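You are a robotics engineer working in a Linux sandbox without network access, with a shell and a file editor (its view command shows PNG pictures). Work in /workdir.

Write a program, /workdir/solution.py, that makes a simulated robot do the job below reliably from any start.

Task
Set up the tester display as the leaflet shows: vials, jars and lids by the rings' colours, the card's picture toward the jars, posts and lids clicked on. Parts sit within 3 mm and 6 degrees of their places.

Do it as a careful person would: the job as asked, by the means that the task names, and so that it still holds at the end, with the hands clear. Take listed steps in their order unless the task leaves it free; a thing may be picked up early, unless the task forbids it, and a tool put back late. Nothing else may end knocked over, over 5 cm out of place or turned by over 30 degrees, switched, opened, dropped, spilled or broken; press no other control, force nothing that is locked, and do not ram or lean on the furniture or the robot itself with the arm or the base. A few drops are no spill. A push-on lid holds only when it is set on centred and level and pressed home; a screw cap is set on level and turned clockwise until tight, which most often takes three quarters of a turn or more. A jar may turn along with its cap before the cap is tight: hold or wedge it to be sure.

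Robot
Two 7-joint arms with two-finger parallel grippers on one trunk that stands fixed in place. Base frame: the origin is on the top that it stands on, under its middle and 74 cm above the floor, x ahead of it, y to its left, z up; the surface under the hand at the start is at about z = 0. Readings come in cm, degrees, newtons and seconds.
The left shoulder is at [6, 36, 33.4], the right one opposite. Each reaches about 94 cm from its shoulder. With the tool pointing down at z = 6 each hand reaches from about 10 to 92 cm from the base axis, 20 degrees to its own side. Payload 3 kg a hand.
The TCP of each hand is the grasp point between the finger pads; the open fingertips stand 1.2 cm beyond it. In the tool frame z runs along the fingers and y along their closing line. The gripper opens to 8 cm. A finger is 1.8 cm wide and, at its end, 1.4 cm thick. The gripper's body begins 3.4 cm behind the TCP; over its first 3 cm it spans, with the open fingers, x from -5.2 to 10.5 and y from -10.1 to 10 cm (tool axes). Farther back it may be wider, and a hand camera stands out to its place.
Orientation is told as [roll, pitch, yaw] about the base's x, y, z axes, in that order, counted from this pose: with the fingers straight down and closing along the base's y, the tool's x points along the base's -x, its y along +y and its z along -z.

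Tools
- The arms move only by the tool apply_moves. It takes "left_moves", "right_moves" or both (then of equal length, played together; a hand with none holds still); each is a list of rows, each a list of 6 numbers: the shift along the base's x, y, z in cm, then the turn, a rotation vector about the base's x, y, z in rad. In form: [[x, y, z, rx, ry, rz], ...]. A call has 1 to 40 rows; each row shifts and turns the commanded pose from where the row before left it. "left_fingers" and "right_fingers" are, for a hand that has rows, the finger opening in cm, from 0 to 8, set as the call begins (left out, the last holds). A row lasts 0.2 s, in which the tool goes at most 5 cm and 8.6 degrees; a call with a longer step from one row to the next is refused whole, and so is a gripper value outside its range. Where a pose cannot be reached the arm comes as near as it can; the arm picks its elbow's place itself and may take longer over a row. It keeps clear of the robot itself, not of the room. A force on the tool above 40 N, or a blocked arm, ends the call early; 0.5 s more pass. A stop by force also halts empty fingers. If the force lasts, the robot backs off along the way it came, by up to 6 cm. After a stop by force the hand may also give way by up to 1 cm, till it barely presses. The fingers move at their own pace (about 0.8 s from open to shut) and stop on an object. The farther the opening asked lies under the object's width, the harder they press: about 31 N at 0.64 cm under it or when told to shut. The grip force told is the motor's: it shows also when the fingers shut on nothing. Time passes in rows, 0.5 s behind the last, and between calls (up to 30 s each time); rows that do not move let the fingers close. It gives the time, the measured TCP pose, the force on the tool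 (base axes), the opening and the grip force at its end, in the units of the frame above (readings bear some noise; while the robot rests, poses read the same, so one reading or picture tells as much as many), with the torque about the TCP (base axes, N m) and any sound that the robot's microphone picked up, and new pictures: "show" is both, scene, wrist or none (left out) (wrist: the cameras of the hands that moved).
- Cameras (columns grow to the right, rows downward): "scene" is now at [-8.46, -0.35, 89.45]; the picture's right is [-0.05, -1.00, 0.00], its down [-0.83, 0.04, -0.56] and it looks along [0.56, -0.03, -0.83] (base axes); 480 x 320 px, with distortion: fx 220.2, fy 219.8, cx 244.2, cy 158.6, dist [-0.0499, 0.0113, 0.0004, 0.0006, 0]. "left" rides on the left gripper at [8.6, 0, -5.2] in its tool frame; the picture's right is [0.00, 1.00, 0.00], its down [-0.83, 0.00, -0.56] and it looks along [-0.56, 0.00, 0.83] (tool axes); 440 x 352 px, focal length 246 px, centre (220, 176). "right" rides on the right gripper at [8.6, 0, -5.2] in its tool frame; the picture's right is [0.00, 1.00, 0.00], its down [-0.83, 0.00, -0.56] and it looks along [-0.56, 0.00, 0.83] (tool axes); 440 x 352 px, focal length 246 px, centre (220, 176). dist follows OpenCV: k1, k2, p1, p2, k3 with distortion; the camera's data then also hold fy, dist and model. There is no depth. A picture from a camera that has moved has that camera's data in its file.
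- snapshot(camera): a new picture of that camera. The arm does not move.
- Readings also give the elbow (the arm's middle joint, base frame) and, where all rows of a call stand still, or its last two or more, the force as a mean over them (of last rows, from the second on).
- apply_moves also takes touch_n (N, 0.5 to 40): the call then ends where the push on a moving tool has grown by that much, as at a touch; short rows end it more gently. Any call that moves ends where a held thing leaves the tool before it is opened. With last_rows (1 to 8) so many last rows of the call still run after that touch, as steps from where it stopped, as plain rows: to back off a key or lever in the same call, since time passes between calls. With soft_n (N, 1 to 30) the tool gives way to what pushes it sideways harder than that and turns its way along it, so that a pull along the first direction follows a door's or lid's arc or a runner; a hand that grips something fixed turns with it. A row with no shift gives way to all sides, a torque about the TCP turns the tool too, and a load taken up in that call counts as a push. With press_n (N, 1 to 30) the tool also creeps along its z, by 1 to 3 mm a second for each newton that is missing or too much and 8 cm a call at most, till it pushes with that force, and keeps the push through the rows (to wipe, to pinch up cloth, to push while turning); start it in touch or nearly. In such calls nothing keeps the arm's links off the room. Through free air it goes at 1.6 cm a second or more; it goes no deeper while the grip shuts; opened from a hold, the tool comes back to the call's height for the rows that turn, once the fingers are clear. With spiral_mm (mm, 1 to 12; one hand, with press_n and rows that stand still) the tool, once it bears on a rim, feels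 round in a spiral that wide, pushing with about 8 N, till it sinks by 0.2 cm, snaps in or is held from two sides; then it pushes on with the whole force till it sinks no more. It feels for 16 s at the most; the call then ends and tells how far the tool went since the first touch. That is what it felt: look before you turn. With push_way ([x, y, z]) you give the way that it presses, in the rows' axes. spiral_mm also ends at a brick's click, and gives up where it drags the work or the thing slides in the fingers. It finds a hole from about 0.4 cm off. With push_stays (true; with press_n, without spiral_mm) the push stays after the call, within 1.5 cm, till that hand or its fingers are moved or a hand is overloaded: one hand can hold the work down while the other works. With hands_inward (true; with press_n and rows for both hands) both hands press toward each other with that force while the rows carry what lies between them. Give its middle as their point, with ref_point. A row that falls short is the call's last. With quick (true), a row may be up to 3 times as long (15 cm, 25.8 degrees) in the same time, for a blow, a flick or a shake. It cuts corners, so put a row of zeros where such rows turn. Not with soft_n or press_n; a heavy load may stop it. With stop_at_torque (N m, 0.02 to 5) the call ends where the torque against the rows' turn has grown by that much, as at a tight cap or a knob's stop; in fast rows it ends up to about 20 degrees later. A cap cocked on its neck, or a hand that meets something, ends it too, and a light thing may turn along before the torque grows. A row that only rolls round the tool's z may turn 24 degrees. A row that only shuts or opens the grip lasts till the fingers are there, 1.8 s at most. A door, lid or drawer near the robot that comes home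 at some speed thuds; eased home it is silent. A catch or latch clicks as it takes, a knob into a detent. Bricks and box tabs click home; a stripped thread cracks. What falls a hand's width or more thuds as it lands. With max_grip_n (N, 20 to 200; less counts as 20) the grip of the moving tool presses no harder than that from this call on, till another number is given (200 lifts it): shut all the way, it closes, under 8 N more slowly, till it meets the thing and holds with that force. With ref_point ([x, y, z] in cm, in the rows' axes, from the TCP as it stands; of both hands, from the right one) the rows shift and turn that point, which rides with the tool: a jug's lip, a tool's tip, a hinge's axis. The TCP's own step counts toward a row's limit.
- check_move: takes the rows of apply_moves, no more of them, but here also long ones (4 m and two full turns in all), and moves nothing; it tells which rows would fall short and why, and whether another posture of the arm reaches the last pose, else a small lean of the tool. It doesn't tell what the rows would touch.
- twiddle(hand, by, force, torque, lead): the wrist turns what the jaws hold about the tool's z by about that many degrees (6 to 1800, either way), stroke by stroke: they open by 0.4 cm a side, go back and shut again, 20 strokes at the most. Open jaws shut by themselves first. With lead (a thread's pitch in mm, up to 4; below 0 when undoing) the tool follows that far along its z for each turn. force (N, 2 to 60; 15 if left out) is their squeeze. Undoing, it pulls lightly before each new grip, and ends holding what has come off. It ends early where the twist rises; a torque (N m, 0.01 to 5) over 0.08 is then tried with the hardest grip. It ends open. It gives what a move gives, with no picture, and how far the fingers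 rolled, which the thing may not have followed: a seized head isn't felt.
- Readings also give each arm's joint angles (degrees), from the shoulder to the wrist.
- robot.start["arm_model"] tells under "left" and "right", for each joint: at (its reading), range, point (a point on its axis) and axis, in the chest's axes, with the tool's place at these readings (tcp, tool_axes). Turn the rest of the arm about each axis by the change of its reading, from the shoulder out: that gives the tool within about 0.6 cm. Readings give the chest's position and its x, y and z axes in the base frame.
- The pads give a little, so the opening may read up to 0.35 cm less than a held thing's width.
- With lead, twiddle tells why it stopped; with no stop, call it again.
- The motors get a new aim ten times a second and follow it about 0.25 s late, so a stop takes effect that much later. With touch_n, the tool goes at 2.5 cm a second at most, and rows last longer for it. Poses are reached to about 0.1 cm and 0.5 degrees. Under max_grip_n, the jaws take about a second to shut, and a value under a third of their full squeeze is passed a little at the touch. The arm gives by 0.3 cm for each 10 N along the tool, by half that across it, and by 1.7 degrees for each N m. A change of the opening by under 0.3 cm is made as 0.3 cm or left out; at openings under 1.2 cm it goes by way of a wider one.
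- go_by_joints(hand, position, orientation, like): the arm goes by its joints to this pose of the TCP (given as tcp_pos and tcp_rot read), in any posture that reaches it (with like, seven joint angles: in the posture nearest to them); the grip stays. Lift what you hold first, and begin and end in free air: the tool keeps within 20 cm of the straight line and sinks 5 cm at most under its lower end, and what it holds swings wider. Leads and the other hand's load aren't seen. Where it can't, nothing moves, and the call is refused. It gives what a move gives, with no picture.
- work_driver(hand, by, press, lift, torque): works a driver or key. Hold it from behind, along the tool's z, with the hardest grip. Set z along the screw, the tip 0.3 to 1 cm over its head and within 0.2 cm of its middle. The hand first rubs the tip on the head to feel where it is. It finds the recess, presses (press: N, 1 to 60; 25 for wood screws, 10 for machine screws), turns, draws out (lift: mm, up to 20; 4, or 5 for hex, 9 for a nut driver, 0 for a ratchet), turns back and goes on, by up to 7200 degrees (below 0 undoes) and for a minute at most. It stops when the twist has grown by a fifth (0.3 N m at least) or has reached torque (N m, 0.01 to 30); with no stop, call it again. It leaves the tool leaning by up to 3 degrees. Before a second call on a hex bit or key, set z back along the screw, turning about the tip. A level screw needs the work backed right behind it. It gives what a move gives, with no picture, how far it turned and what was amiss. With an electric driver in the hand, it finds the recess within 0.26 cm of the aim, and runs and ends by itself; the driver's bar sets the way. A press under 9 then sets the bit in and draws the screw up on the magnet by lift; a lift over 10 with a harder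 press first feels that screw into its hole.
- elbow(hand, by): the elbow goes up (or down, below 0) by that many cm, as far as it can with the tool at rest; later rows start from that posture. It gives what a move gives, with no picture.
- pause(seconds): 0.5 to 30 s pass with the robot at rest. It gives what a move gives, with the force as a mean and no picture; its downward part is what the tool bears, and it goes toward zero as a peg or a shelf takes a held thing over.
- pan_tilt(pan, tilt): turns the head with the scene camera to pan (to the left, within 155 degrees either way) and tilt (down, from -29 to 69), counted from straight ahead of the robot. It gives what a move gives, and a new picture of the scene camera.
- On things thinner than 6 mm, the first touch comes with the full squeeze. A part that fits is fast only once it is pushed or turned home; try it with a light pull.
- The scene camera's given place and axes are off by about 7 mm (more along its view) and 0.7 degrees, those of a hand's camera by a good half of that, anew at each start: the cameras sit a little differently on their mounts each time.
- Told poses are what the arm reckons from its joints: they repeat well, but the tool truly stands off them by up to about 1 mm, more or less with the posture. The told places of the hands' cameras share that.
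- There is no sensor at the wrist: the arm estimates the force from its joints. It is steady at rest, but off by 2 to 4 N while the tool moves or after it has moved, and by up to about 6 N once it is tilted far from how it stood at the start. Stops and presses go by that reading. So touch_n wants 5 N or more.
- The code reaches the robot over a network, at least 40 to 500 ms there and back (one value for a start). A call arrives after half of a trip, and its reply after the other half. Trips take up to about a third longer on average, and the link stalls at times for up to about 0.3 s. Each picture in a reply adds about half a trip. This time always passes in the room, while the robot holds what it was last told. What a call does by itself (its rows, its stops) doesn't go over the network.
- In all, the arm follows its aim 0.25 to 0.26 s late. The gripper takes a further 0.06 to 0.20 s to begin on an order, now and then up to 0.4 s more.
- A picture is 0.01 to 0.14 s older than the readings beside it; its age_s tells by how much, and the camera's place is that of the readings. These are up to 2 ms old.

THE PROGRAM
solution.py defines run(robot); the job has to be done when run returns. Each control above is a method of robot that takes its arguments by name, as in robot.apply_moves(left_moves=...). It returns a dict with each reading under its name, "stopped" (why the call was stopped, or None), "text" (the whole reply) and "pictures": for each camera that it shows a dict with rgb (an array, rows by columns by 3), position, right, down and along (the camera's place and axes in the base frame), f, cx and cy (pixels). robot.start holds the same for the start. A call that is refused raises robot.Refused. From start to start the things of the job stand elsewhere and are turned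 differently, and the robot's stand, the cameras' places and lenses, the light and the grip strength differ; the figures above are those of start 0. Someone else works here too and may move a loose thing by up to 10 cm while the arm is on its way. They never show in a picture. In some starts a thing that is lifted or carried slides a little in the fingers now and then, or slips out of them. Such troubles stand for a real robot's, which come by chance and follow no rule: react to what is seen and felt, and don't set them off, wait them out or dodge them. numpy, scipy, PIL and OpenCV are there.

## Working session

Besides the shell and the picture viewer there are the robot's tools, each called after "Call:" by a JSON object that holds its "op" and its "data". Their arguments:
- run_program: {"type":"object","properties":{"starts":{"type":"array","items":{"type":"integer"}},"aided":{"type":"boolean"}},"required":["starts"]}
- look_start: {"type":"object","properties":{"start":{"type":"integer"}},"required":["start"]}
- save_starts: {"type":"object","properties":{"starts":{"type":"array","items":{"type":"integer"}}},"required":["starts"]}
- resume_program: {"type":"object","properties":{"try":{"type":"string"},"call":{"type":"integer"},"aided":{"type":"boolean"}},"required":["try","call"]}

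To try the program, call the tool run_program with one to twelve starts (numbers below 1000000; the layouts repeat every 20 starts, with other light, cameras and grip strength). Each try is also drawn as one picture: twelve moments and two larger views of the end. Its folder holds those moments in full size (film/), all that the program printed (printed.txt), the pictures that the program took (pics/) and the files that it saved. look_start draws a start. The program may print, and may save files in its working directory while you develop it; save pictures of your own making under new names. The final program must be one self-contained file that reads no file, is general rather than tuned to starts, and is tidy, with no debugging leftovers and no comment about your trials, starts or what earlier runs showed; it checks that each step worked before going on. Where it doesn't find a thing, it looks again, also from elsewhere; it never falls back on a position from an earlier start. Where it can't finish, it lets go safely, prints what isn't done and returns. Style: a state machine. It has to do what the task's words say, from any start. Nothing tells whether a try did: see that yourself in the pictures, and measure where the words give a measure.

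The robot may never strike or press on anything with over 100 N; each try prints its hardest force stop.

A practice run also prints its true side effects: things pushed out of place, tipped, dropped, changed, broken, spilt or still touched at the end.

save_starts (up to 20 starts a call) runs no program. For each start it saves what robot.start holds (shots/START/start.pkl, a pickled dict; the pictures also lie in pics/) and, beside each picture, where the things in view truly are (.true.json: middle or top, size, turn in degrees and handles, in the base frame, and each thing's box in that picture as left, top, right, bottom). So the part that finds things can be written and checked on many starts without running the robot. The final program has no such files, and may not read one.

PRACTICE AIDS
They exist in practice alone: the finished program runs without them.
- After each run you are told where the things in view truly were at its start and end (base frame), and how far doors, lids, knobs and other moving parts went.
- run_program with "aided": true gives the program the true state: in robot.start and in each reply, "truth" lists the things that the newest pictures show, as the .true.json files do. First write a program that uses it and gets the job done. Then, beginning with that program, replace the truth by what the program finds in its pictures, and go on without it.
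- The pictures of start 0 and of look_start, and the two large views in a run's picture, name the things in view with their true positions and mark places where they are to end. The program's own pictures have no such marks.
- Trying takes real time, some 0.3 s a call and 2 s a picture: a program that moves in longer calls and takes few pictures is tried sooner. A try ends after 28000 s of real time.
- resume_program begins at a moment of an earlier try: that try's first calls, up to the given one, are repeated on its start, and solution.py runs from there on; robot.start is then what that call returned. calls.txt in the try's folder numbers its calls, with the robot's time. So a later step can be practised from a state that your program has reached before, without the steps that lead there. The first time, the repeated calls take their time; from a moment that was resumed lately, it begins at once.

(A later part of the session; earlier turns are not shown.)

```bash
cd /workdir/dev && cat p3_vision.py p4_arm.py
```

```text
# ----------------------------------------------------------------------------------- vision

CHANNELS = (*COLOURS, "coloured", "wood", "neutral", "light")


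@cache
def look_of(paint):
    """What a paint is expected to show in a view's channels: on a side, and on a face that looks up."""
    lights = {"white": (0.3, 1.0), "grey": (-0.5, 0.3), "shade": (-0.6, -0.6), "black": (-1.3, -1.3), "steel": (0.2, 0.2),
              "wood": (-0.5, 0.3)}.get(paint, (0.0, 0.0))
    blends = {None: {"wood": 0.4, "neutral": 0.6}, "print": {"teal": 0.45, "neutral": 0.55},
              "pale": {"teal": 0.22, "wood": 0.2, "neutral": 0.58}}
    shares = blends.get(paint, {paint if paint in CHANNELS else "neutral": 1.0})
    return [[shares.get(channel, 0.0) for channel in CHANNELS[:-1]] + [light] for light in lights]


def looks_along(shape, pose, eye, rays):
    """How far off a posed shape is along each ray (inf beside it), and what the channels should show there."""
    reach, index, face = shape.cast(apply(inverse(pose), eye), rays @ pose[:3, :3])
    upward = np.abs(pose[2, :3]).argmax()
    lit = face == (upward if shape.symmetry or upward == 2 else 0)
    looks = np.array([look_of(solid.paint) for solid in shape.solids] + [look_of(shape.ground)])
    return reach, looks[index, lit.astype(int)]


def ramp(value, start, end):
    return np.clip((value - start) / (end - start), 0, 1)


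def white_balance(rgb):
    """Channel gains that turn the prevailing colour of a picture, that of the table, into grey."""
    pixels = rgb[rgb.shape[0] // 12:rgb.shape[0] * 2 // 3].reshape(-1, 3).astype(float)
    pixels = pixels[(pixels.max(axis=1) < 235) & (pixels.min(axis=1) > 25)]
    tints = np.log(pixels) - np.log(pixels).mean(axis=1, keepdims=True)
    tint = np.median(tints, axis=0)
    for reach in (0.2, 0.12, 0.08):
        off = np.linalg.norm(tints - tint, axis=1)
        tint = np.median(tints[off <= max(reach, np.percentile(off, 10))], axis=0)
    return np.exp(tint.max() - tint)


class View:
    """A picture, the camera's pose, and for each pixel how much it looks like each paint."""

    def __init__(self, picture, gains, mount=None):
        rgb, self.focal = np.asarray(picture["rgb"], np.uint8), picture["f"]
        self.centre = np.array([picture["cx"], picture["cy"]]) - 0.5
        if picture.get("dist") is not None:
            ideal = np.array([[self.focal, 0, self.centre[0]], [0, self.focal, self.centre[1]], [0, 0, 1]])
            lens = ideal.copy()
            lens[1, 1] = picture.get("fy", self.focal)
            rgb = cv2.undistort(rgb, lens, np.asarray(picture["dist"], float), None, ideal)
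        axes = Rotation.from_matrix(np.array([picture[key] for key in ("right", "down", "along")]).T)
        self.told = pose_of(picture["position"], axes.as_matrix())
        self.pose = self.told if mount is None else self.told @ mount
        self.size = np.array(rgb.shape[1::-1])
        self.linear = (rgb.astype(np.float32) / 255) ** 2
        self.channels, self.yellow = self.classify(cv2.GaussianBlur(rgb.astype(np.float32) / 255, (0, 0), 0.6), gains)
        self.blurred, self.blockers = {}, []

    @staticmethod
    def classify(rgb, gains):
        rgb = rgb * gains.astype(np.float32)
        rgb = np.minimum(rgb, max(1.0, float(gains.max()) * 0.9))
        hue = cv2.cvtColor(rgb, cv2.COLOR_RGB2HSV)[..., 0]
        strength = np.ptp(rgb, axis=2) / (rgb.max(axis=2) + 0.04)

        def tint(middle, width, faint):
            return ramp(np.abs(wrap(hue - middle)), 1.7 * width, width) * ramp(strength, faint, faint + 0.2)

        warm = tint(28, 13, 0.2)
        deep = ramp((rgb[..., 0] - rgb[..., 1]) / (rgb[..., 0] + 0.04), 0.31, 0.42)
        colours = [tint(338, 16, 0.12), tint(168, 25, 0.12), warm * deep, tint(272, 22, 0.1)]
        light = np.log(rgb.mean(axis=2) + 0.05)
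        channels = [*colours, np.max(colours, axis=0), warm * (1 - deep), ramp(strength, 0.42, 0.17), light]
        return np.stack(channels, axis=-1).astype(np.float32), tint(50, 5, 0.55)

    @property
    def eye(self):
        return self.pose[:3, 3]

    def project(self, points):
        local = (points - self.eye) @ self.pose[:3, :3]
        return local[..., :2] / np.maximum(local[..., 2:], 1e-3) * self.focal + self.centre

    def on_level(self, pixels, z):
        """Where the rays through these pixels meet the height z."""
        rays = np.column_stack([(pixels - self.centre) / self.focal, np.ones(len(pixels))]) @ self.pose[:3, :3].T
        return self.eye + rays * ((z - self.eye[2]) / np.minimum(rays[:, 2], -1e-3))[:, None]

    def inside(self, pixels, margin=3):
        return np.all((pixels > margin) & (pixels < self.size - 1 - margin), axis=-1)

    def channels_at(self, pixels, blur=0):
        if blur not in self.blurred:
            self.blurred[blur] = cv2.blur(self.channels, (2 * blur + 1, 2 * blur + 1))
        pixels = np.clip(pixels + 0.5, 0, self.size - 1).astype(np.int32)
        return self.blurred[blur].reshape(-1, len(CHANNELS)).take(pixels[..., 1] * self.size[0] + pixels[..., 0], axis=0)

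    def near_paint(self, points, paint, pixels):
        size = 2 * int(pixels) + 1
        mask = cv2.dilate((self.channels[..., CHANNELS.index(paint)] > 0.5).astype(np.uint8), np.ones((size, size)))
        column, row = np.rint(self.project(points)).astype(int).T
        return mask[row, column] > 0

    def may_hide(self, shape, pose, bodies):
        """Those of the bodies, and of the view's own blockers, that are in line with a shape."""
        def cone(shape, pose):
            toward = apply(pose, shape.middle) - self.eye
            return unit(toward), np.arcsin(min(1.0, (shape.radius + 1) / np.linalg.norm(toward)))

        axis, width = cone(shape, pose)
        bodies = [(body, *cone(*body)) for body in [*self.blockers, *bodies]]
        return [body for body, toward, wide in bodies if toward @ axis > np.cos(min(np.pi, width + wide))]

    def meets(self, points, bodies):
        """On the rays through these points: how far behind each the nearest body is, and its look."""
        rays, reach = unit(points - self.eye), np.linalg.norm(points - self.eye, axis=1)
        nearest, looks = np.full(len(points), np.inf), np.zeros((len(points), len(CHANNELS)))
        for shape, pose in bodies:
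            toward = apply(pose, shape.middle) - self.eye
            near = np.flatnonzero(toward @ toward - (rays @ toward) ** 2 < shape.radius ** 2)
            if len(near):
                met, look = looks_along(shape, pose, self.eye, rays[near])
                nearer = met < nearest[near]
                nearest[near[nearer]], looks[near[nearer]] = met[nearer], look[nearer]
        return nearest - reach, looks


@dataclass
class Outline:
    """Points on the lines that a shape shows to an eye, in the shape's frame."""
    points: np.ndarray
    across: np.ndarray      # unit vectors across the lines, square to the line of sight
    length: np.ndarray      # less than 1 for foreshortened lines
    looks: np.ndarray       # what the channels should show on either side
    depth: np.ndarray       # how far behind the line the shape is on that side (inf beside it)

    @property
    def step(self):
        return self.looks[:, 0] - self.looks[:, 1]

    @property
    def matters(self):
        return np.minimum((self.step ** 2).sum(axis=1), 1) * self.length

    def only(self, keep):
        return Outline(*(values[keep] for values in vars(self).values()))

    def distinct(self):
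        return self.only(((self.step ** 2).sum(axis=1) > 0.12) & (self.matters > 0.03))


def outline_of(shape, pose, eye, spacing, blur):
    points, tangents = shape.edges(apply(inverse(pose), eye), spacing)
    sights = points - apply(inverse(pose), eye)
    across = np.cross(unit(sights), tangents)
    across, length = unit(across), np.linalg.norm(across, axis=1)

    def either_side(offset):
        rays = unit(sights[:, None] + across[:, None] * [[offset], [-offset]]).reshape(-1, 3)
        met, looks = looks_along(shape, pose, eye, rays @ pose[:3, :3].T)
        return met.reshape(-1, 2) - np.linalg.norm(sights, axis=1)[:, None], looks.reshape(-1, 2, len(CHANNELS))

    behind, sharp = either_side(0.015)
    shows = (np.abs(behind).min(axis=1) < 0.3) & (behind.max(axis=1) > -0.1)
    points, sights, across, length, sharp = (values[shows] for values in (points, sights, across, length, sharp))
    behind, looks = either_side(blur)
    outline = Outline(points, across, length, looks, behind)
    return outline.only(((sharp[:, 0] - sharp[:, 1] - 0.5 * outline.step) * outline.step).sum(axis=1) > 0).distinct()


def evidence(step, measured):
    """How well measured changes across lines agree with the expected ones, 1 at best."""
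    return np.clip(np.einsum("...c,...c", unit(step).astype(np.float32), measured) / 0.6, -0.5, 1)


@dataclass
class Match:
    pose: np.ndarray
    quality: float = 0.0        # the share of the outline in view that the picture bears out
    in_view: float = 0.0        # the share of the outline that is in the picture and not hidden
    painted: float = 0.0        # how well the shape's own paints show within it
    covariance: np.ndarray = None

    @property
    def score(self):
        """How sure it is that this is the thing, when nothing says that it should be here."""
        return self.quality * self.painted * min(1.0, 0.25 + self.in_view / 1.2)


def find_edges(view, outline, pose, reach):
    """Looks across the outline for edges: their offsets in pixels, their weights, the normals."""
    points = apply(pose, outline.points)
    pixels = view.project(points)
    normals = unit(view.project(points + 0.01 * outline.across @ pose[:3, :3].T) - pixels)
    offsets = np.arange(-reach - 1.5, reach + 1.6, 0.5)
    line = pixels[:, None] + normals[:, None] * offsets[:, None]
    along = normals[:, None, ::-1] * [0.8, -0.8]
    profile = sum(cv2.remap(view.linear, (line + k * along).astype(np.float32), None, cv2.INTER_CUBIC,
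                            borderMode=cv2.BORDER_REPLICATE) for k in (-1, 0, 1)) / 3
    slope = np.linalg.norm(profile[:, 2:] - profile[:, :-2], axis=2)
    before, middle, after = slope[:, 1:-3], slope[:, 2:-2], slope[:, 3:-1]
    level = np.linalg.norm(profile[:, 6:] + profile[:, :-6], axis=2) / 2 + 0.02
    channels = view.channels_at(line)
    agrees = evidence(outline.step[:, None], channels[:, 6:] - channels[:, :-6])
    weight = (middle >= before) & (middle > after)
    weight = weight * ramp(middle / level, 0.03, 0.2) * ramp(agrees, 0.0, 0.4)
    best = (weight * np.exp(-(offsets[3:-3] / (reach + 0.5)) ** 2)).argmax(axis=1)
    at = np.arange(len(best)), best
    bend = np.minimum(before[at] - 2 * middle[at] + after[at], -1e-9)
    return offsets[3:-3][best] + np.clip(0.25 * (before[at] - after[at]) / bend, -0.3, 0.3), weight[at], normals


def visible_outline(view, shape, pose, bodies):
    """The part of a shape's outline that the view should show among the bodies, and its share of the whole."""
    pixel = max(np.linalg.norm(apply(pose, shape.middle) - view.eye), 8.0) / view.focal
    whole = outline_of(shape, pose, view.eye, 3 * pixel, 1.3 * pixel)
    sides = whole.points[:, None] + whole.across[:, None] * [[2.5 * pixel], [-2.5 * pixel]]
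    behind, backdrop = view.meets(apply(pose, sides).reshape(-1, 3), bodies)
    behind, backdrop = behind.reshape(-1, 2), backdrop.reshape(whole.looks.shape)
    covered = behind < whole.depth - 2 * pixel
    whole.looks, whole.depth = np.where(covered[..., None], backdrop, whole.looks), np.where(covered, np.inf, whole.depth)
    shows = view.inside(view.project(apply(pose, whole.points))) & (behind.min(axis=1) > -0.25 - 5 * pixel)
    return whole.only(shows).distinct(), shows.mean() if len(shows) else 0.0


def bias_of(view, shape, pose):
    """The covariance of what no number of edge points averages out: blur, shading and the camera's own error."""
    sight = apply(pose, shape.middle) - view.eye
    distance, size = np.linalg.norm(sight), np.sort(shape.half)[1:].mean()
    edge = 0.01 + 0.25 * distance / view.focal
    about_middle = covariance_of([0.03 + 0.003 * distance] * 3 + [0.1 + np.degrees(edge / size)] * 3)
    about_middle[:3, :3] += np.outer(sight, sight) * (edge / size) ** 2
    to_origin = np.eye(6)
    to_origin[:3, 3:] = np.cross(np.eye(3), pose[:3, :3] @ shape.middle)
    return to_origin @ about_middle @ to_origin.T


def fit(view, shape, anchor, doubt, blockers=(), reaches=(5, 3, 2, 1.5, 1.5), start=None):
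    """Moves a shape, within the covariance `doubt` of a pose, until its outline lies on the picture's edges."""
    pose, stiffness = anchor if start is None else start, np.linalg.inv(doubt)
    blockers = view.may_hide(shape, pose, blockers)
    for reach in reaches:
        outline, in_view = visible_outline(view, shape, pose, blockers)
        if len(outline.points) < 12:
            return Match(pose)
        offsets, weights, normals = find_edges(view, outline, pose, reach)
        points = apply(pose, outline.points)
        pixels = view.project(points)
        shifts = np.column_stack([((view.project(points + 1e-4 * axis) - pixels) * normals).sum(axis=1) / 1e-4
                                  for axis in np.eye(3)])
        jacobian = np.hstack([shifts, np.cross(points - pose[:3, 3], shifts)])
        trust = weights * outline.matters
        trust = trust / 0.3 ** 2 / max(1.0, np.sqrt(trust.sum() / 10))
        twist, pull = np.zeros(6), stiffness @ twist_between(pose, anchor)
        for slack in np.geomspace(reach, max(0.5, reach / 4), 5):
            robust = trust / (1 + ((offsets - jacobian @ twist) / slack) ** 2) ** 2
            covariance = np.linalg.inv(jacobian.T @ (jacobian * robust[:, None]) + stiffness)
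            twist = covariance @ (jacobian.T @ (robust * offsets) + pull)
        pose = nudged(pose, twist)
    on_edge = np.minimum(2 * weights, 1) * ramp(np.abs(offsets - jacobian @ twist), 1.3, 0.6)
    pinning = outline.matters[:, None] * outline.across ** 2
    pinned = ((on_edge @ pinning + 1) / (pinning.sum(axis=0) + 1))[shape.half.argmax()]
    sides = view.channels_at(pixels[:, None] + normals[:, None] * np.array([1.5, -1.5])[:, None])
    own = np.isfinite(outline.depth)
    paints = outline.looks[own][:, :-1].argmax(axis=1)
    shown = sides[own][np.arange(len(paints)), paints]
    painted = min([1.0] + [np.mean(shown[paints == paint]) + 2.0 / np.sum(paints == paint) for paint in np.unique(paints)])
    quality = np.average(on_edge, weights=outline.matters) * ramp(pinned, -0.2, 0.5)
    return Match(pose, quality, in_view, ramp(painted, 0.0, 0.35), covariance + bias_of(view, shape, pose))


def best_fit(view, shape, pose, doubt, blockers=()):
    """As `fit`, but tried from all round the pose where the outline may have caught on a wrong edge."""
    best = fit(view, shape, pose, doubt, blockers)
    if best.quality < 0.93 and best.in_view > 0.1:
        step = 4 * np.linalg.norm(apply(pose, shape.skin) - view.eye, axis=1).min() / view.focal
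        for shift in ((0, 0, 0), (1, 0, 0), (-1, 0, 0), (0, 1, 0), (0, -1, 0)):
            match = fit(view, shape, pose, doubt, blockers, (2.5, 2, 1.5, 1.5), shifted(pose, step * np.array(shift)))
            best = match if match.quality > best.quality + 0.02 else best
    return best


def template_of(shape, pose, eye, slack):
    """A thinned outline for searching, kept for eyes that look from about the same direction."""
    toward = apply(inverse(pose), eye) - shape.middle
    key = (np.abs(pose[2, :3]).argmax(), round(np.degrees(np.arctan2(toward[1], toward[0])) / 15), round(np.log(slack) * 3),
           round(np.degrees(np.arccos(unit(toward)[2])) / 8), round(np.log(np.linalg.norm(toward)) * 4))
    if key not in shape.templates:
        outline = outline_of(shape, pose, eye, slack, 0.7 * slack)
        draw = np.random.default_rng(0).random(len(outline.matters)) ** (1 / outline.matters)
        shape.templates[key] = outline.only(np.argsort(-draw)[:96])
    return shape.templates[key]


def grid(middle, radius, step, height):
    line = np.arange(-radius, radius + step / 2, step)
    x, y = np.meshgrid(line, line)
    return np.stack([x + middle[0], y + middle[1], 0 * x + height], axis=-1)[np.hypot(x, y) <= radius + step]


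def search(view, shape, rest, middle, radius, paint=None, count=4):
    """The likeliest poses of a shape that rests as in `rest`, turned anyhow, within `radius` of `middle`."""
    shape = shape.cue
    centre = apply(rest, shape.middle)
    rest = shifted(rest, -centre * [1, 1, 0])
    distance = np.linalg.norm(view.eye - [middle[0], middle[1], centre[2]])
    slack = max(2 * distance / view.focal, shape.radius / 14)
    spots = grid(middle, radius, 1.4 * slack, centre[2])
    spots = spots[view.inside(view.project(spots))]
    if paint is not None:
        spots = spots[view.near_paint(spots, paint, shape.half[:2].max() * view.focal / distance)]
    period = shape.symmetry if tilt_of(rest) < 45 else 360
    span = np.linalg.norm(apply(rest, shape.skin)[:, :2], axis=1).max()
    yaws = np.linspace(0, period, max(1, int(np.radians(period) * span / slack / 1.2)), endpoint=False)
    tiles = np.floor(spots[:, :2] / (0.3 * distance))
    found = []
    for tile in np.unique(tiles, axis=0):
        for yaw in yaws:
            origins, turned = spots[(tiles == tile).all(axis=1)] * [1, 1, 0], upright(0, 0, 0, yaw) @ rest
            template = template_of(shape, turned, view.eye - origins.mean(axis=0), slack)
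            points, across = apply(turned, template.points), slack * template.across @ turned[:3, :3].T
            total, blur = np.zeros(len(origins)), int(0.8 * slack * view.focal / np.linalg.norm(view.eye - origins[0]))
            for stage, keep in ((slice(0, 16), 20 + len(origins) // 8), (slice(16, 48), 10), (slice(48, 96), 2)):
                ahead, behind = (view.project(origins[:, None] + points[stage] + side * across[stage]) for side in (1, -1))
                agrees = evidence(template.step[stage], view.channels_at(ahead, blur) - view.channels_at(behind, blur))
                total = total + np.where(view.inside(ahead), agrees, 0.15).sum(axis=1)
                best = np.argsort(-total)[:keep]
                origins, total = origins[best], total[best]
            found += [(score / max(len(points), 24), shifted(turned, origin)) for score, origin in zip(total, origins)]
    poses = []
    for _, pose in sorted(found, key=lambda entry: -entry[0]):
        if len(poses) < count and all(shape.separation(pose, other) > 4 * slack for other in poses):
            poses.append(pose)
    return poses


# ------------------------------------------------------------------------------------- arms

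FLYING_HEIGHT = 34.0                # above everything on the table
STILL = np.zeros((1, 6))


class Trouble(Exception):
    """A step did not work out."""


def heading_of(tool):
    return float(np.degrees(np.arctan2(-tool[0, 1], tool[1, 1])))


class Arm:
    """One arm: its kinematics, its latest readings and its plain moves."""

    def __init__(self, robot, name):
        self.robot, self.name = robot, name
        model = robot.start["arm_model"][name]
        chest = pose_of(robot.start["chest position"], np.array(robot.start["chest axes"]).T)
        self.zero, self.limits = np.array(model["at"]), np.array(model["range"])
        self.axes, self.points = unit(model["axis"]) @ chest[:3, :3].T, apply(chest, model["point"])
        self.tool = chest @ pose_of(model["tcp"], Rotation.from_matrix(np.array(model["tool_axes"]).T).as_matrix())
        self.shoulder = self.points[1]
        self.gains, self.mount = np.ones(3), np.eye(4)
        self.held = self.hold = None        # the thing in the fingers, and its pose in the tool's frame
        self.parked, self.heard = False, []
        self.read(robot.start)
        self.aim = self.pose                # the commanded pose, which the tool follows within a dead band

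    def read(self, reply):
        def reading(key):
            return np.array(reply[f"{self.name}_{key}"], float)

        self.pose = pose_of(reading("tcp_pos"), turn("xyz", reading("tcp_rot")) @ TOOL_DOWN)
        self.joints, self.force, self.gap = reading("joint angles"), reading("wrist_force"), float(reading("finger_gap"))
        if reply.get("heard"):
            self.heard.append(reply["heard"])
        if self.held:
            self.held.pose = self.pose @ self.hold
        return reply

    def forward(self, joints):
        """The tool's pose at these joint angles, and each joint's axis and a point on it."""
        moved, axes, points = np.eye(4), [], []
        for axis, point, angle in zip(self.axes, self.points, np.radians(joints - self.zero)):
            axes.append(moved[:3, :3] @ axis)
            points.append(apply(moved, point))
            spin = cv2.Rodrigues(axis * angle)[0]
            moved = moved @ pose_of(point - spin @ point, spin)
        return moved @ self.tool, np.array(axes), np.array(points)

    def bearing_of(self, tool):
        wrist = apply(tool, (0, 0, -20)) - self.shoulder
        return float(np.degrees(np.arctan2(wrist[1], wrist[0])))

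    def solve(self, goal):
        """The joint angles that reach a tool pose with the elbow up, or None."""
        joints = np.array([self.bearing_of(goal) * self.axes[0, 2], 15, 0, 115, 0, 55, 0])
        joints[6] = (heading_of(goal) - heading_of(self.forward(joints)[0])) * np.sign(self.axes[6, 2])
        moving = [0, 1, 3, 4, 5, 6]
        for _ in range(20):
            tool, axes, points = self.forward(joints)
            error = twist_between(tool, goal) * [1, 1, 1, 30, 30, 30]
            if np.abs(error).max() < 0.1:
                joints[6] = wrap(joints[6] - self.limits[6].mean()) + self.limits[6].mean()
                return joints if self.leeway(joints) > 0 else None
            jacobian = np.hstack([np.cross(axes, tool[:3, 3] - points), 30 * axes])[moving].T
            step = np.linalg.solve(jacobian.T @ jacobian + np.eye(6), jacobian.T @ error)
            joints[moving] += np.degrees(step) / max(1.0, np.abs(step).max() / 0.5)
        return None

    def leeway(self, joints):
        """By how many degrees a posture stays off the joints' limits and off the stretched arm."""
        return min((joints - self.limits[:, 0]).min() - 3, (self.limits[:, 1] - joints).min() - 3, joints[3] - 35)

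    def swing(self, start, goal):
        """The change of heading from the tool's present pose to a goal that keeps the wrist in range."""
        change, joints = wrap(heading_of(goal) - heading_of(start)), self.solve(goal)
        if joints is None:
            return change
        likely = self.bearing_of(goal) - self.bearing_of(start) + (joints[6] - self.joints[6]) * np.sign(self.axes[6, 2])
        return likely + wrap(change - likely)

    def line(self, start, goal, step=4.0, angle=8.0):
        """Tool poses from `start` to `goal`, at most `step` cm and `angle` degrees apart."""
        swing = self.swing(start, goal)
        rest = twist_between(start, pose_of(goal[:3, 3], turn("z", -swing) @ goal[:3, :3]))
        count = int(max(np.linalg.norm(rest[:3]) / step, (abs(swing) + np.degrees(np.linalg.norm(rest[3:]))) / angle)) + 1
        return [nudged(nudged(start, share * rest), [0, 0, 0, 0, 0, share * np.radians(swing)])
                for share in np.linspace(0, 1, count + 1)]

    def play(self, rows, fingers=None, **options):
        if fingers is not None:
            options[f"{self.name}_fingers"] = float(np.clip(fingers, 0, 8))
        self.parked = False
        for first in range(0, len(rows), 40):
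            batch = np.array(rows[first:first + 40])
            reply = self.read(self.robot.apply_moves(**{f"{self.name}_moves": batch.tolist()}, **options))
            for row in batch:
                self.aim = nudged(self.aim, row)
            if reply["stopped"] or "press_n" in options or self.miss(self.aim) > 0.5:
                self.aim = self.pose
                break
        return reply

    def steer(self, goal, step=4.0, **options):
        poses = self.line(self.aim, goal, step)
        return self.play([twist_between(*pair) for pair in zip(poses, poses[1:])], **options)

    def miss(self, goal):
        twist = twist_between(self.pose, goal)
        return np.linalg.norm(twist[:3]) + 10 * np.linalg.norm(twist[3:])

    def glide(self, goal, step=4.0, **options):
        """Goes straight to a pose through free air."""
        for _ in range(2):
            reply = self.steer(goal, step, **options)
            if reply["stopped"]:
                raise Trouble(f"the {self.name} hand was stopped: {reply['stopped']}")
            if self.miss(goal) < 0.5:
                return
        raise Trouble(f"the {self.name} hand does not reach its goal")

    def rise(self, height, step=4.0):
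        if self.pose[2, 3] < height - 0.5:
            self.glide(self.within_reach(self.aim, height), step)

    def within_reach(self, tool, height):
        """The tool pose at another height, drawn toward the middle of the arm's range if need be."""
        tool = raised(tool, height)
        outward = (tool[:3, 3] - self.shoulder) * [1, 1, 0]
        poses = [shifted(tool, share * (55 * unit(outward) - outward)) for share in np.linspace(0, 0.6, 7)]
        return next((pose for pose in poses if self.solve(pose) is not None), tool)

    def fly(self, goal):
        """Takes the empty hand over everything to above a goal, and the elbow up."""
        self.rise(FLYING_HEIGHT)
        above = self.within_reach(goal, max(FLYING_HEIGHT, goal[2, 3]))
        joints = self.solve(above)
        if joints is None:
            raise Trouble(f"the {self.name} hand has no posture for its goal")
        orientation = Rotation.from_matrix(above[:3, :3] @ TOOL_DOWN).as_euler("xyz", degrees=True)
        self.parked = False
        self.read(self.robot.go_by_joints(hand=self.name, position=above[:3, 3].tolist(),
                                          orientation=orientation.tolist(), like=joints.tolist()))
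        self.aim = above if self.miss(above) < 0.5 else self.pose

    def park(self):
        """Swings the arm out to its own side."""
        if not self.parked:
            bearing = 35 * np.sign(self.shoulder[1])
            place = self.shoulder * [1, 1, 0] + turn("z", bearing) @ [44, 0, 42]
            self.fly(pose_of(place, tool_axes(bearing)))
            self.parked = True

    def set_fingers(self, opening):
        self.play(STILL, fingers=opening)

    def touch_down(self, goal, newtons=7.0, step=0.25):
        """Goes toward a pose until it touches something; tells whether it did."""
        return bool(self.steer(goal, step, touch_n=newtons)["stopped"])

    def press(self, newtons, seconds, **options):
        """Keeps up a downward push of that strength."""
        self.play(STILL.repeat(round(5 * seconds), axis=0), press_n=newtons, push_way=[0, 0, -1], **options)

    def picture(self):
        return self.robot.snapshot(camera=self.name)["pictures"][self.name]

    def view(self, picture=None):
        view = View(picture or self.picture(), self.gains, self.mount)
        view.blockers = [(fingers_shape(self.gap), self.pose)]
        return view
```

```bash
cd /workdir/dev && cat p5_world.py p6_plan.py
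```

```text
# ------------------------------------------------------------------------------------ world

WORK_RADIUS = 55.0                  # the parts lie within this distance of the plinth
LOOSE = covariance_of((0.8, 0.8, 0.4, 3, 3, 8))
IN_HOLDER = covariance_of((0.8, 0.8, 0.06, 0.3, 0.3, 6))
STANDING = covariance_of((0.5, 0.5, 0.08, 0.2, 0.2, 2))
SEATED = covariance_of((0.15, 0.15, 0.04, 0.3, 0.3, 1))
SURE, LIKELY = 0.6, 0.45            # scores for a new find, and for a thing seen where it is expected


@dataclass(eq=False)
class Thing:
    kind: str
    shape: Shape
    colour: str = None
    base: "Thing" = None            # what it is to be set on
    seat: np.ndarray = None         # its place there, in the base's frame
    pose: np.ndarray = None
    doubt: np.ndarray = None        # the pose's covariance, in the thing's own axes
    score: float = 0.0              # of the match that found it; 0 while it is missing
    placed: bool = False
    tries: int = 0
    shunned: tuple = ()             # tool poses at which a step with it went wrong

    def __str__(self):
        return f"{self.colour} {self.kind}" if self.colour else self.kind

    @property
    def middle(self):
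        return apply(self.pose, self.shape.middle)

    @property
    def looseness(self):
        """How far from a guess, and from its way of resting, the thing may be found."""
        return {"plinth": STANDING, "card": IN_HOLDER}.get(self.kind, LOOSE)

    def believe(self, pose, covariance):
        frame = np.kron(np.eye(2), pose[:3, :3])
        self.pose, self.doubt = pose, frame.T @ covariance @ frame

    def observe(self, match):
        """Blends a match into the estimate, or starts afresh from it where the two disagree."""
        pose, covariance = match.pose, match.covariance
        if self.score:
            frame = np.kron(np.eye(2), self.pose[:3, :3])
            known = frame @ self.doubt @ frame.T
            twist, weight = twist_between(self.pose, pose), np.linalg.inv(known + covariance)
            if twist @ weight @ twist < 25:
                pose, covariance = nudged(self.pose, known @ weight @ twist), known - known @ weight @ known
        self.believe(pose, covariance)
        self.score = max(self.score, match.score)

    def resting_pose(self):
        """The estimate without a tilt that is too small to be real; a round thing that lies has -x up."""
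        pose, axis = self.pose, self.pose[:3, 2]
        if tilt_of(pose) < 45 and np.linalg.norm(axis[:2]) * self.shape.radius < 0.15:
            pose = pose_of(axes=turn("z", yaw_of(pose)))
        elif tilt_of(pose) >= 45 and not self.shape.symmetry:
            pose = pose_of(axes=turn("z", np.degrees(np.arctan2(axis[1], axis[0]))) @ turn("y", tilt_of(pose)))
        return pose_of(self.middle - pose[:3, :3] @ self.shape.middle, pose[:3, :3])


def rests_of(thing):
    """The ways in which a thing may rest on the table or a board, the usual one first."""
    rests = [upright(0, 0, {"plinth": 0.0, "card": BOARD_TOP}.get(thing.kind, BOARD_TOP / 2))]
    if thing.kind == "vial":
        rests.append(pose_of((0, 0, BOARD_TOP / 2 + thing.shape.half[0]), turn("y", 90)))
    return rests


def shows_picture(view, pose):
    """Whether the card's picture is on its side of -y; None if the view is too flat to tell."""
    eye = apply(inverse(pose), view.eye)
    x, z = np.meshgrid(np.linspace(-8.5, 8.5, 18), np.linspace(3.2, 7.6, 6))
    points = np.column_stack([x.ravel(), np.full(x.size, 0.2 * np.sign(eye[1])), z.ravel()])
    pixels = view.project(apply(pose, points))
    clear = view.inside(pixels) & (view.meets(apply(pose, points), view.blockers)[0] > 0)
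    if abs(unit(eye - points.mean(axis=0))[1]) < 0.25 or clear.mean() < 0.5:
        return None
    return bool((view.channels_at(pixels[clear])[:, CHANNELS.index("teal")].mean() > 0.2) == (eye[1] < 0))


class World:
    """What is known to be on the table."""

    def __init__(self, fixtures):
        self.plinth = Thing("plinth", plinth_shape(COLOURS))
        self.parts, self.fixtures = [], list(fixtures)

    def list_parts(self, ring_colours):
        """The parts and their places, in the leaflet's order."""
        plinth = self.plinth
        riser = Thing("riser", riser_shape(), None, plinth, upright(0, RISER_ROW, PLINTH_TOP))
        columns = list(zip(ring_colours, COLUMNS))
        jars = [Thing("jar", jar_shape(colour), colour, plinth, upright(x, RING_ROW, PLINTH_TOP)) for colour, x in columns]
        self.parts = [
            *(Thing("post", post_shape(), None, plinth, upright(x, POST_ROW, PLINTH_TOP)) for x in both_ways(POST_SPAN)),
            riser,
            Thing("card", card_shape(), None, plinth, upright(0, POST_ROW, PLINTH_TOP + SLOT_FLOOR)),
            *(Thing("vial", vial_shape(colour), colour, riser, upright(x, 0, RISER_TOP)) for colour, x in columns),
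            *jars,
            *(Thing("lid", lid_shape(jar.colour), jar.colour, jar, upright(0, 0, JAR_SHOULDER)) for jar in jars)]

    def bodies(self, *but):
        """Everything to keep off, a missing part included where it was last seen."""
        things = [thing for thing in (self.plinth, *self.parts) if thing.pose is not None and thing not in but]
        return [(thing.shape, thing.pose) for thing in things] + self.fixtures

    def carry_along(self, base, pose):
        """Gives a thing a new pose, and moves what is set on it likewise."""
        for part in self.parts:
            if part.placed and part.base is base:
                self.carry_along(part, pose @ inverse(base.pose) @ part.pose)
        base.pose = pose

    def match(self, view, thing, doubt=None, quick=False):
        pose = upright(*thing.pose[:2, 3], 0, yaw_of(thing.pose)) if thing is self.plinth else thing.pose
        doubt = thing.looseness if doubt is None else doubt
        return (fit if quick else best_fit)(view, thing.shape, pose, doubt, self.bodies(thing))

    def find(self, view, thing, middle, radius):
        """The best match for a thing in a region, unless a surer find stands there already."""
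        best, others = Match(np.eye(4)), self.bodies(thing)
        last_seen = [] if thing.pose is None else [thing.pose]
        for rest in rests_of(thing):
            for pose in search(view, thing.shape, rest, middle, radius, thing.colour) + last_seen:
                match = fit(view, thing.shape, pose, thing.looseness, others, reaches=(7, 4, 3, 2, 1.5))
                if match.score > max(best.score, SURE) and all(
                        rival is not self.plinth and not rival.placed and rival.score < match.score - 0.1
                        for rival in self.in_the_way(thing, match.pose)):
                    best = match
            if best.score > 0.8:
                break
        return best

    def in_the_way(self, thing, pose):
        return [other for other in (self.plinth, *self.parts) if other is not thing and other.score
                and gap_between(thing.shape, pose, other.shape, other.pose, 0.0) < -0.35]

    def adopt(self, thing, match):
        """Takes a find as the thing's new pose; whatever was thought to stand there is missing."""
        for rival in self.in_the_way(thing, match.pose):
            rival.score = 0.0
        if thing.pose is not None:
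            match.pose = thing.shape.nearest_alike(match.pose, thing.pose)
        thing.score = 0.0
        thing.observe(match)

    def discover(self, view, thing, middle, radius):
        match = self.find(view, thing, middle, radius)
        if match.score:
            self.adopt(thing, match)
        return bool(match.score)

    def follow(self, view, thing, careful=False):
        """Brings a loose thing's pose up to date. False if the view should show it and does not."""
        edge_on = thing.kind == "card" and shows_picture(view, thing.pose) is None
        match = self.match(view, thing, SEATED if edge_on else None, quick=not careful)
        if match.in_view < 0.4 or (edge_on and match.quality > LIKELY):
            return True
        if match.quality < (0.8 if careful else LIKELY):
            found = self.find(view, thing, thing.middle, 12.0)
            if found.quality > match.quality + 0.1:
                self.adopt(thing, found)
                return True
        if match.quality > LIKELY:
            thing.observe(match)
        return match.quality > LIKELY

    def update(self, view, but=None):
        """Follows the loose parts near the camera."""
        for part in self.parts:
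            if (part.score and not part.placed and part is not but and np.linalg.norm(part.middle - view.eye) < 48
                    and view.inside(view.project(part.middle))):
                self.follow(view, part)

    def scan(self, view, middle, radius):
        """Searches a region for all the missing parts, the large ones first."""
        for _ in range(2):
            missing = sorted((part for part in self.parts if not part.score), key=lambda part: part.colour is not None)
            if not [part for part in missing if self.discover(view, part, middle, radius)]:
                break

    def places_to_search(self, scene):
        """Spots that together cover the work area, first those that show the most wood and colour."""
        points = grid(self.plinth.middle, WORK_RADIUS, 1.5, 1.5)
        points = points[scene.inside(scene.project(points))]
        seen = scene.channels_at(scene.project(points))
        weights = 0.03 + seen[:, CHANNELS.index("wood")] + 10 * seen[:, CHANNELS.index("coloured")]
        spots = grid(self.plinth.middle, WORK_RADIUS - 15, 4.0, 1.5)
        cover = ramp(np.linalg.norm(spots[:, None] - points, axis=2), 26, 8)
        for _ in range(10):
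            best = (cover @ weights).argmax()
            weights = weights * (1 - cover[best]) ** 2
            yield spots[best]


def clutter_in(scene, middle):
    """The yellow cloth that lies beside the work, as columns to keep off."""
    points = grid(middle, WORK_RADIUS + 10, 1.0, 4.0)
    points = points[scene.inside(scene.project(points))]
    column, row = np.rint(scene.project(points)).astype(int).T
    cells, counts = np.unique(np.round(points[scene.yellow[row, column] > 0.5, :2] / 5), axis=0, return_counts=True)
    return [(Shape([Tube("cloth", 3.0, (0, 7.0))]), upright(*(5 * cell), 0)) for cell in cells[counts > 10]]


def best_match(view, shape, middle, radius):
    """The best match for a large thing that stands on the table."""
    doubt = covariance_of((2, 2, 0.5, 0.7, 0.7, 6))
    matches = [fit(view, shape, pose, doubt, reaches=(9, 6, 4, 3, 2, 1.5))
               for pose in search(view, shape, np.eye(4), middle, radius)]
    return max(matches, key=lambda match: match.score, default=Match(np.eye(4)))


def read_rings(views, poses):
    """The turn (0 or 180) that puts the plinth's rings on its side of -y, and their colours along x."""
    angle = np.linspace(0, 2 * np.pi, 24, endpoint=False)
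    circle = np.column_stack([2.13 * np.cos(angle), 2.13 * np.sin(angle), np.full(len(angle), 2.0)])
    rings = np.array([circle + [x, RING_ROW, 0] for x in COLUMNS])
    readings = []
    for flip in (0, 180):
        shown = 0
        for view, pose in zip(views, poses):
            points = apply(pose @ upright(0, 0, 0, flip), rings)
            shown = shown + view.channels_at(view.project(points))[..., :len(COLOURS)].mean(axis=1) / len(views)
        order = linear_sum_assignment(-shown)
        readings.append((shown[order].mean(), flip, [COLOURS[index] for index in order[1]]))
    strength, flip, colours = max(readings)
    if strength < 0.15:
        raise Trouble("the rings' colours cannot be made out")
    return flip, colours


def calibrate(views, matches):
    """How a hand's camera really sits on its mount, and the pose of the thing that all views show."""
    start = upright(*matches[0].pose[:2, 3], 0, yaw_of(matches[0].pose))
    spreads = np.array([0.6, 0.6, 0.6, *np.radians([0.7] * 3), 9, 9, 0.04, *np.radians([0.1, 0.1, 30])])
    weights = [np.linalg.cholesky(np.linalg.inv(match.covariance)).T for match in matches]

    def residuals(values):
        mount, pose = nudged(np.eye(4), values[:6]), nudged(start, values[6:])
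        misses = [weight @ twist_between(match.pose, view.pose @ inverse(view.told @ mount) @ pose)
                  for view, match, weight in zip(views, matches, weights)]
        return np.concatenate([*misses, values / spreads])

    values = least_squares(residuals, np.zeros(12), x_scale=spreads, loss="soft_l1", f_scale=2.0).x
    return nudged(np.eye(4), values[:6]), nudged(start, values[6:])


# --------------------------------------------------------------------------------- planning


@dataclass(frozen=True)
class Grip:
    """Where the TCP is in the part's frame, how the hand is turned there, and the width it spans."""
    x: float
    z: float
    width: float
    heading: float = 0.0
    lean: float = 0.0
    cost: float = 0.0

    @property
    def pose(self):
        return pose_of((self.x, 0, self.z), tool_axes(self.heading, self.lean))


GRIPS = {
    "post": [Grip(0, 6.0, 1.8), Grip(0, 6.0, 2.6, heading=90, cost=0.4), Grip(0, 6.4, 1.8, lean=15, cost=0.6)],
    "riser": [Grip(0, 2.8, 4.4), Grip(2.9, 4.3, 2.94, heading=90, cost=1.5), Grip(-2.9, 4.3, 2.94, heading=90, cost=1.5)],
    "card": [Grip(0, 7.2, 0.4), Grip(0, 7.2, 0.4, heading=180)],
    "vial": [Grip(0, 3.6, 2.2, lean=10), Grip(0, 5.6, 1.44, lean=10, cost=0.3),
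             *(Grip(-0.55, z, width, lean=lean, cost=1.0 + abs(lean - 48) / 20)
               for z, width in ((5.4, 1.44), (3.2, 2.2)) for lean in (48, 43, 55))],
    "jar": [Grip(0, 2.35, 3.74, lean=8), Grip(0, 2.45, 3.74, lean=16, cost=0.4), Grip(0, 2.35, 3.74, cost=0.4)],
    "lid": [Grip(0, 1.5, 3.76, lean=8), Grip(0, 1.6, 3.76, lean=16, cost=0.4), Grip(0, 1.45, 3.76, cost=0.4)]}
SINKS = {"post": 0.93, "riser": 1.15, "card": 1.8, "vial": 1.2, "jar": 0.77, "lid": 0.7}    # how deep each goes in
CLICKS = ("post", "lid")
PICK_PLAY, RELEASE_PLAY = 1.3, 0.6  # by how much the fingers open beyond a part's width


@dataclass
class Plan:
    arm: Arm
    grip: Grip
    pick: np.ndarray        # tool poses
    place: np.ndarray
    cost: float


def clearance(shapes, tool, bodies, enough=2.0):
    """The least gap between shapes that ride on the tool and the bodies."""
    return min([enough] + [gap_between(shape, tool @ hold, *body, enough) for shape, hold in shapes for body in bodies])


def hand_shapes(opening):
    return [(HAND_BODY, np.eye(4)), (fingers_shape(opening), np.eye(4))]


def stance_cost(arm, tool, hand, bodies):
    """How awkward it is to have the hand at a pose: inf if it touches something or is out of reach."""
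    lowest = [apply(tool, shape.skin)[:, 2].min() for shape, _ in hand]
    if lowest[0] < BOARD_TOP + 0.2 or lowest[1] < 0.05:
        return np.inf
    postures = [arm.solve(shifted(tool, lift * UP)) for lift in (0, 8)]
    if any(joints is None for joints in postures):
        return np.inf
    gap = clearance(hand, tool, bodies)
    elbow, wrist = arm.forward(postures[0])[2][[3, 5]]
    forearm = np.linspace(elbow, wrist, 6)
    gap = min([gap] + [shape.distance(apply(inverse(pose), forearm)) - 7.5 for shape, pose in bodies if shape.radius > 15])
    if gap < 0.15:
        return np.inf
    return 1.5 * max(0.0, 1.3 - gap) ** 2 + max(0.0, 1 - min(map(arm.leeway, postures)) / 25) ** 2


def cheapest(options, cost_of, limit=np.inf):
    """Of (least cost, option) pairs, the one whose full cost is lowest and under the limit."""
    best = limit, None
    for least, option in sorted(options, key=lambda entry: entry[0]):
        if least >= best[0] - 0.02:
            break
        cost = least + cost_of(option)
        if cost < best[0]:
            best = cost, option
    return best


def shyness(thing, tool):
    """The cost of going about a step in the same way as when it went wrong."""
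    return sum(1.5 * ramp(abs(wrap(heading_of(tool) - heading_of(old))), 60, 10)
               for old in thing.shunned if np.linalg.norm((tool - old)[:2, 3]) < 12)


def spins_of(thing):
    return [upright(0, 0, 0, spin) for spin in range(0, 360, thing.shape.symmetry or 15)]


def plan_place(world, arm, thing, hold, width, limit=np.inf):
    """The cost and the tool pose for setting a thing on its seat; the camera best looks from the display's front."""
    tools = [thing.base.pose @ thing.seat @ spin @ inverse(hold) for spin in spins_of(thing)]
    front, hand, bodies = yaw_of(world.plinth.pose) + 90, hand_shapes(width + RELEASE_PLAY), world.bodies(thing)
    options = [(0.3 * abs(wrap(heading_of(tool) - front)) / 90 * (not thing.shape.symmetry) + shyness(thing, tool), tool)
               for tool in tools]
    return cheapest(options, lambda tool: stance_cost(arm, tool, hand, bodies), limit)


def plan_transfer(world, arms, thing):
    """The best hand and grip for taking a thing to its seat, or None."""
    best, rest, bodies = None, thing.resting_pose(), world.bodies(thing)
    for grip in GRIPS[thing.kind]:
        hand = hand_shapes(grip.width + PICK_PLAY)
        picks = [rest @ spin @ grip.pose for spin in spins_of(thing)]
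        picks = [tool for tool in picks if abs(tool[2, 1]) < 0.3 and tool[2, 2] < -0.5]
        for arm in sorted(arms, key=lambda arm: np.linalg.norm(arm.shoulder - thing.middle)) if picks else ():
            least = grip.cost + np.linalg.norm(arm.shoulder - thing.middle) / 100
            limit = best.cost - least if best else np.inf
            place_cost, place = plan_place(world, arm, thing, inverse(grip.pose), grip.width, limit)
            if place is None:
                continue
            wrist = arm.solve(place)[6] + (arm.bearing_of(place) - heading_of(place)) * np.sign(arm.axes[6, 2])
            options = []
            for tool in picks:
                angle = wrist + (heading_of(tool) - arm.bearing_of(tool)) * np.sign(arm.axes[6, 2])
                angle = wrap(angle - arm.limits[6].mean()) + arm.limits[6].mean()
                options.append((0.4 * abs(angle - arm.solve(place)[6]) / 180 + shyness(thing, tool), tool))
            pick_cost, pick = cheapest(options, lambda tool: stance_cost(arm, tool, hand, bodies), limit - place_cost)
            if pick is not None:
                best = Plan(arm, grip, pick, place, least + place_cost + pick_cost)
    return best


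def plan_look(world, arms, point, distance, lean, headings):
    """The hand and tool pose from which a camera sees a point, given (cost, heading) pairs."""
    options = []
    for cost, heading in headings:
        axes = tool_axes(heading, lean)
        tool = pose_of(point - axes @ apply(CAMERA_IN_TOOL, (0, -0.08 * distance, distance)), axes)
        options += [(cost + np.linalg.norm(arm.shoulder - point) / 50, (arm, tool)) for arm in arms]
    hand, bodies = hand_shapes(8), world.bodies()
    return cheapest(options, lambda option: 3 * stance_cost(*option, hand, bodies))[1]


def plan_route(arm, goal, bodies):
    """The lowest height at which the hand and its load can cross to above a goal."""
    shapes = hand_shapes(arm.gap) + ([(arm.held.shape, arm.hold)] if arm.held else [])
    hangs = arm.pose[2, 3] - min(apply(arm.pose @ hold, shape.skin)[:, 2].min() for shape, hold in shapes)
    height = max(arm.pose[2, 3], goal[2, 3], hangs + BOARD_TOP + 2.0)
    path = arm.line(arm.pose, goal, 2.0, 8.0)
    for tool in path:
        while height < FLYING_HEIGHT and clearance(shapes, raised(tool, height), bodies, 1.5) < 1.5:
            height += 1.0
    return height
```

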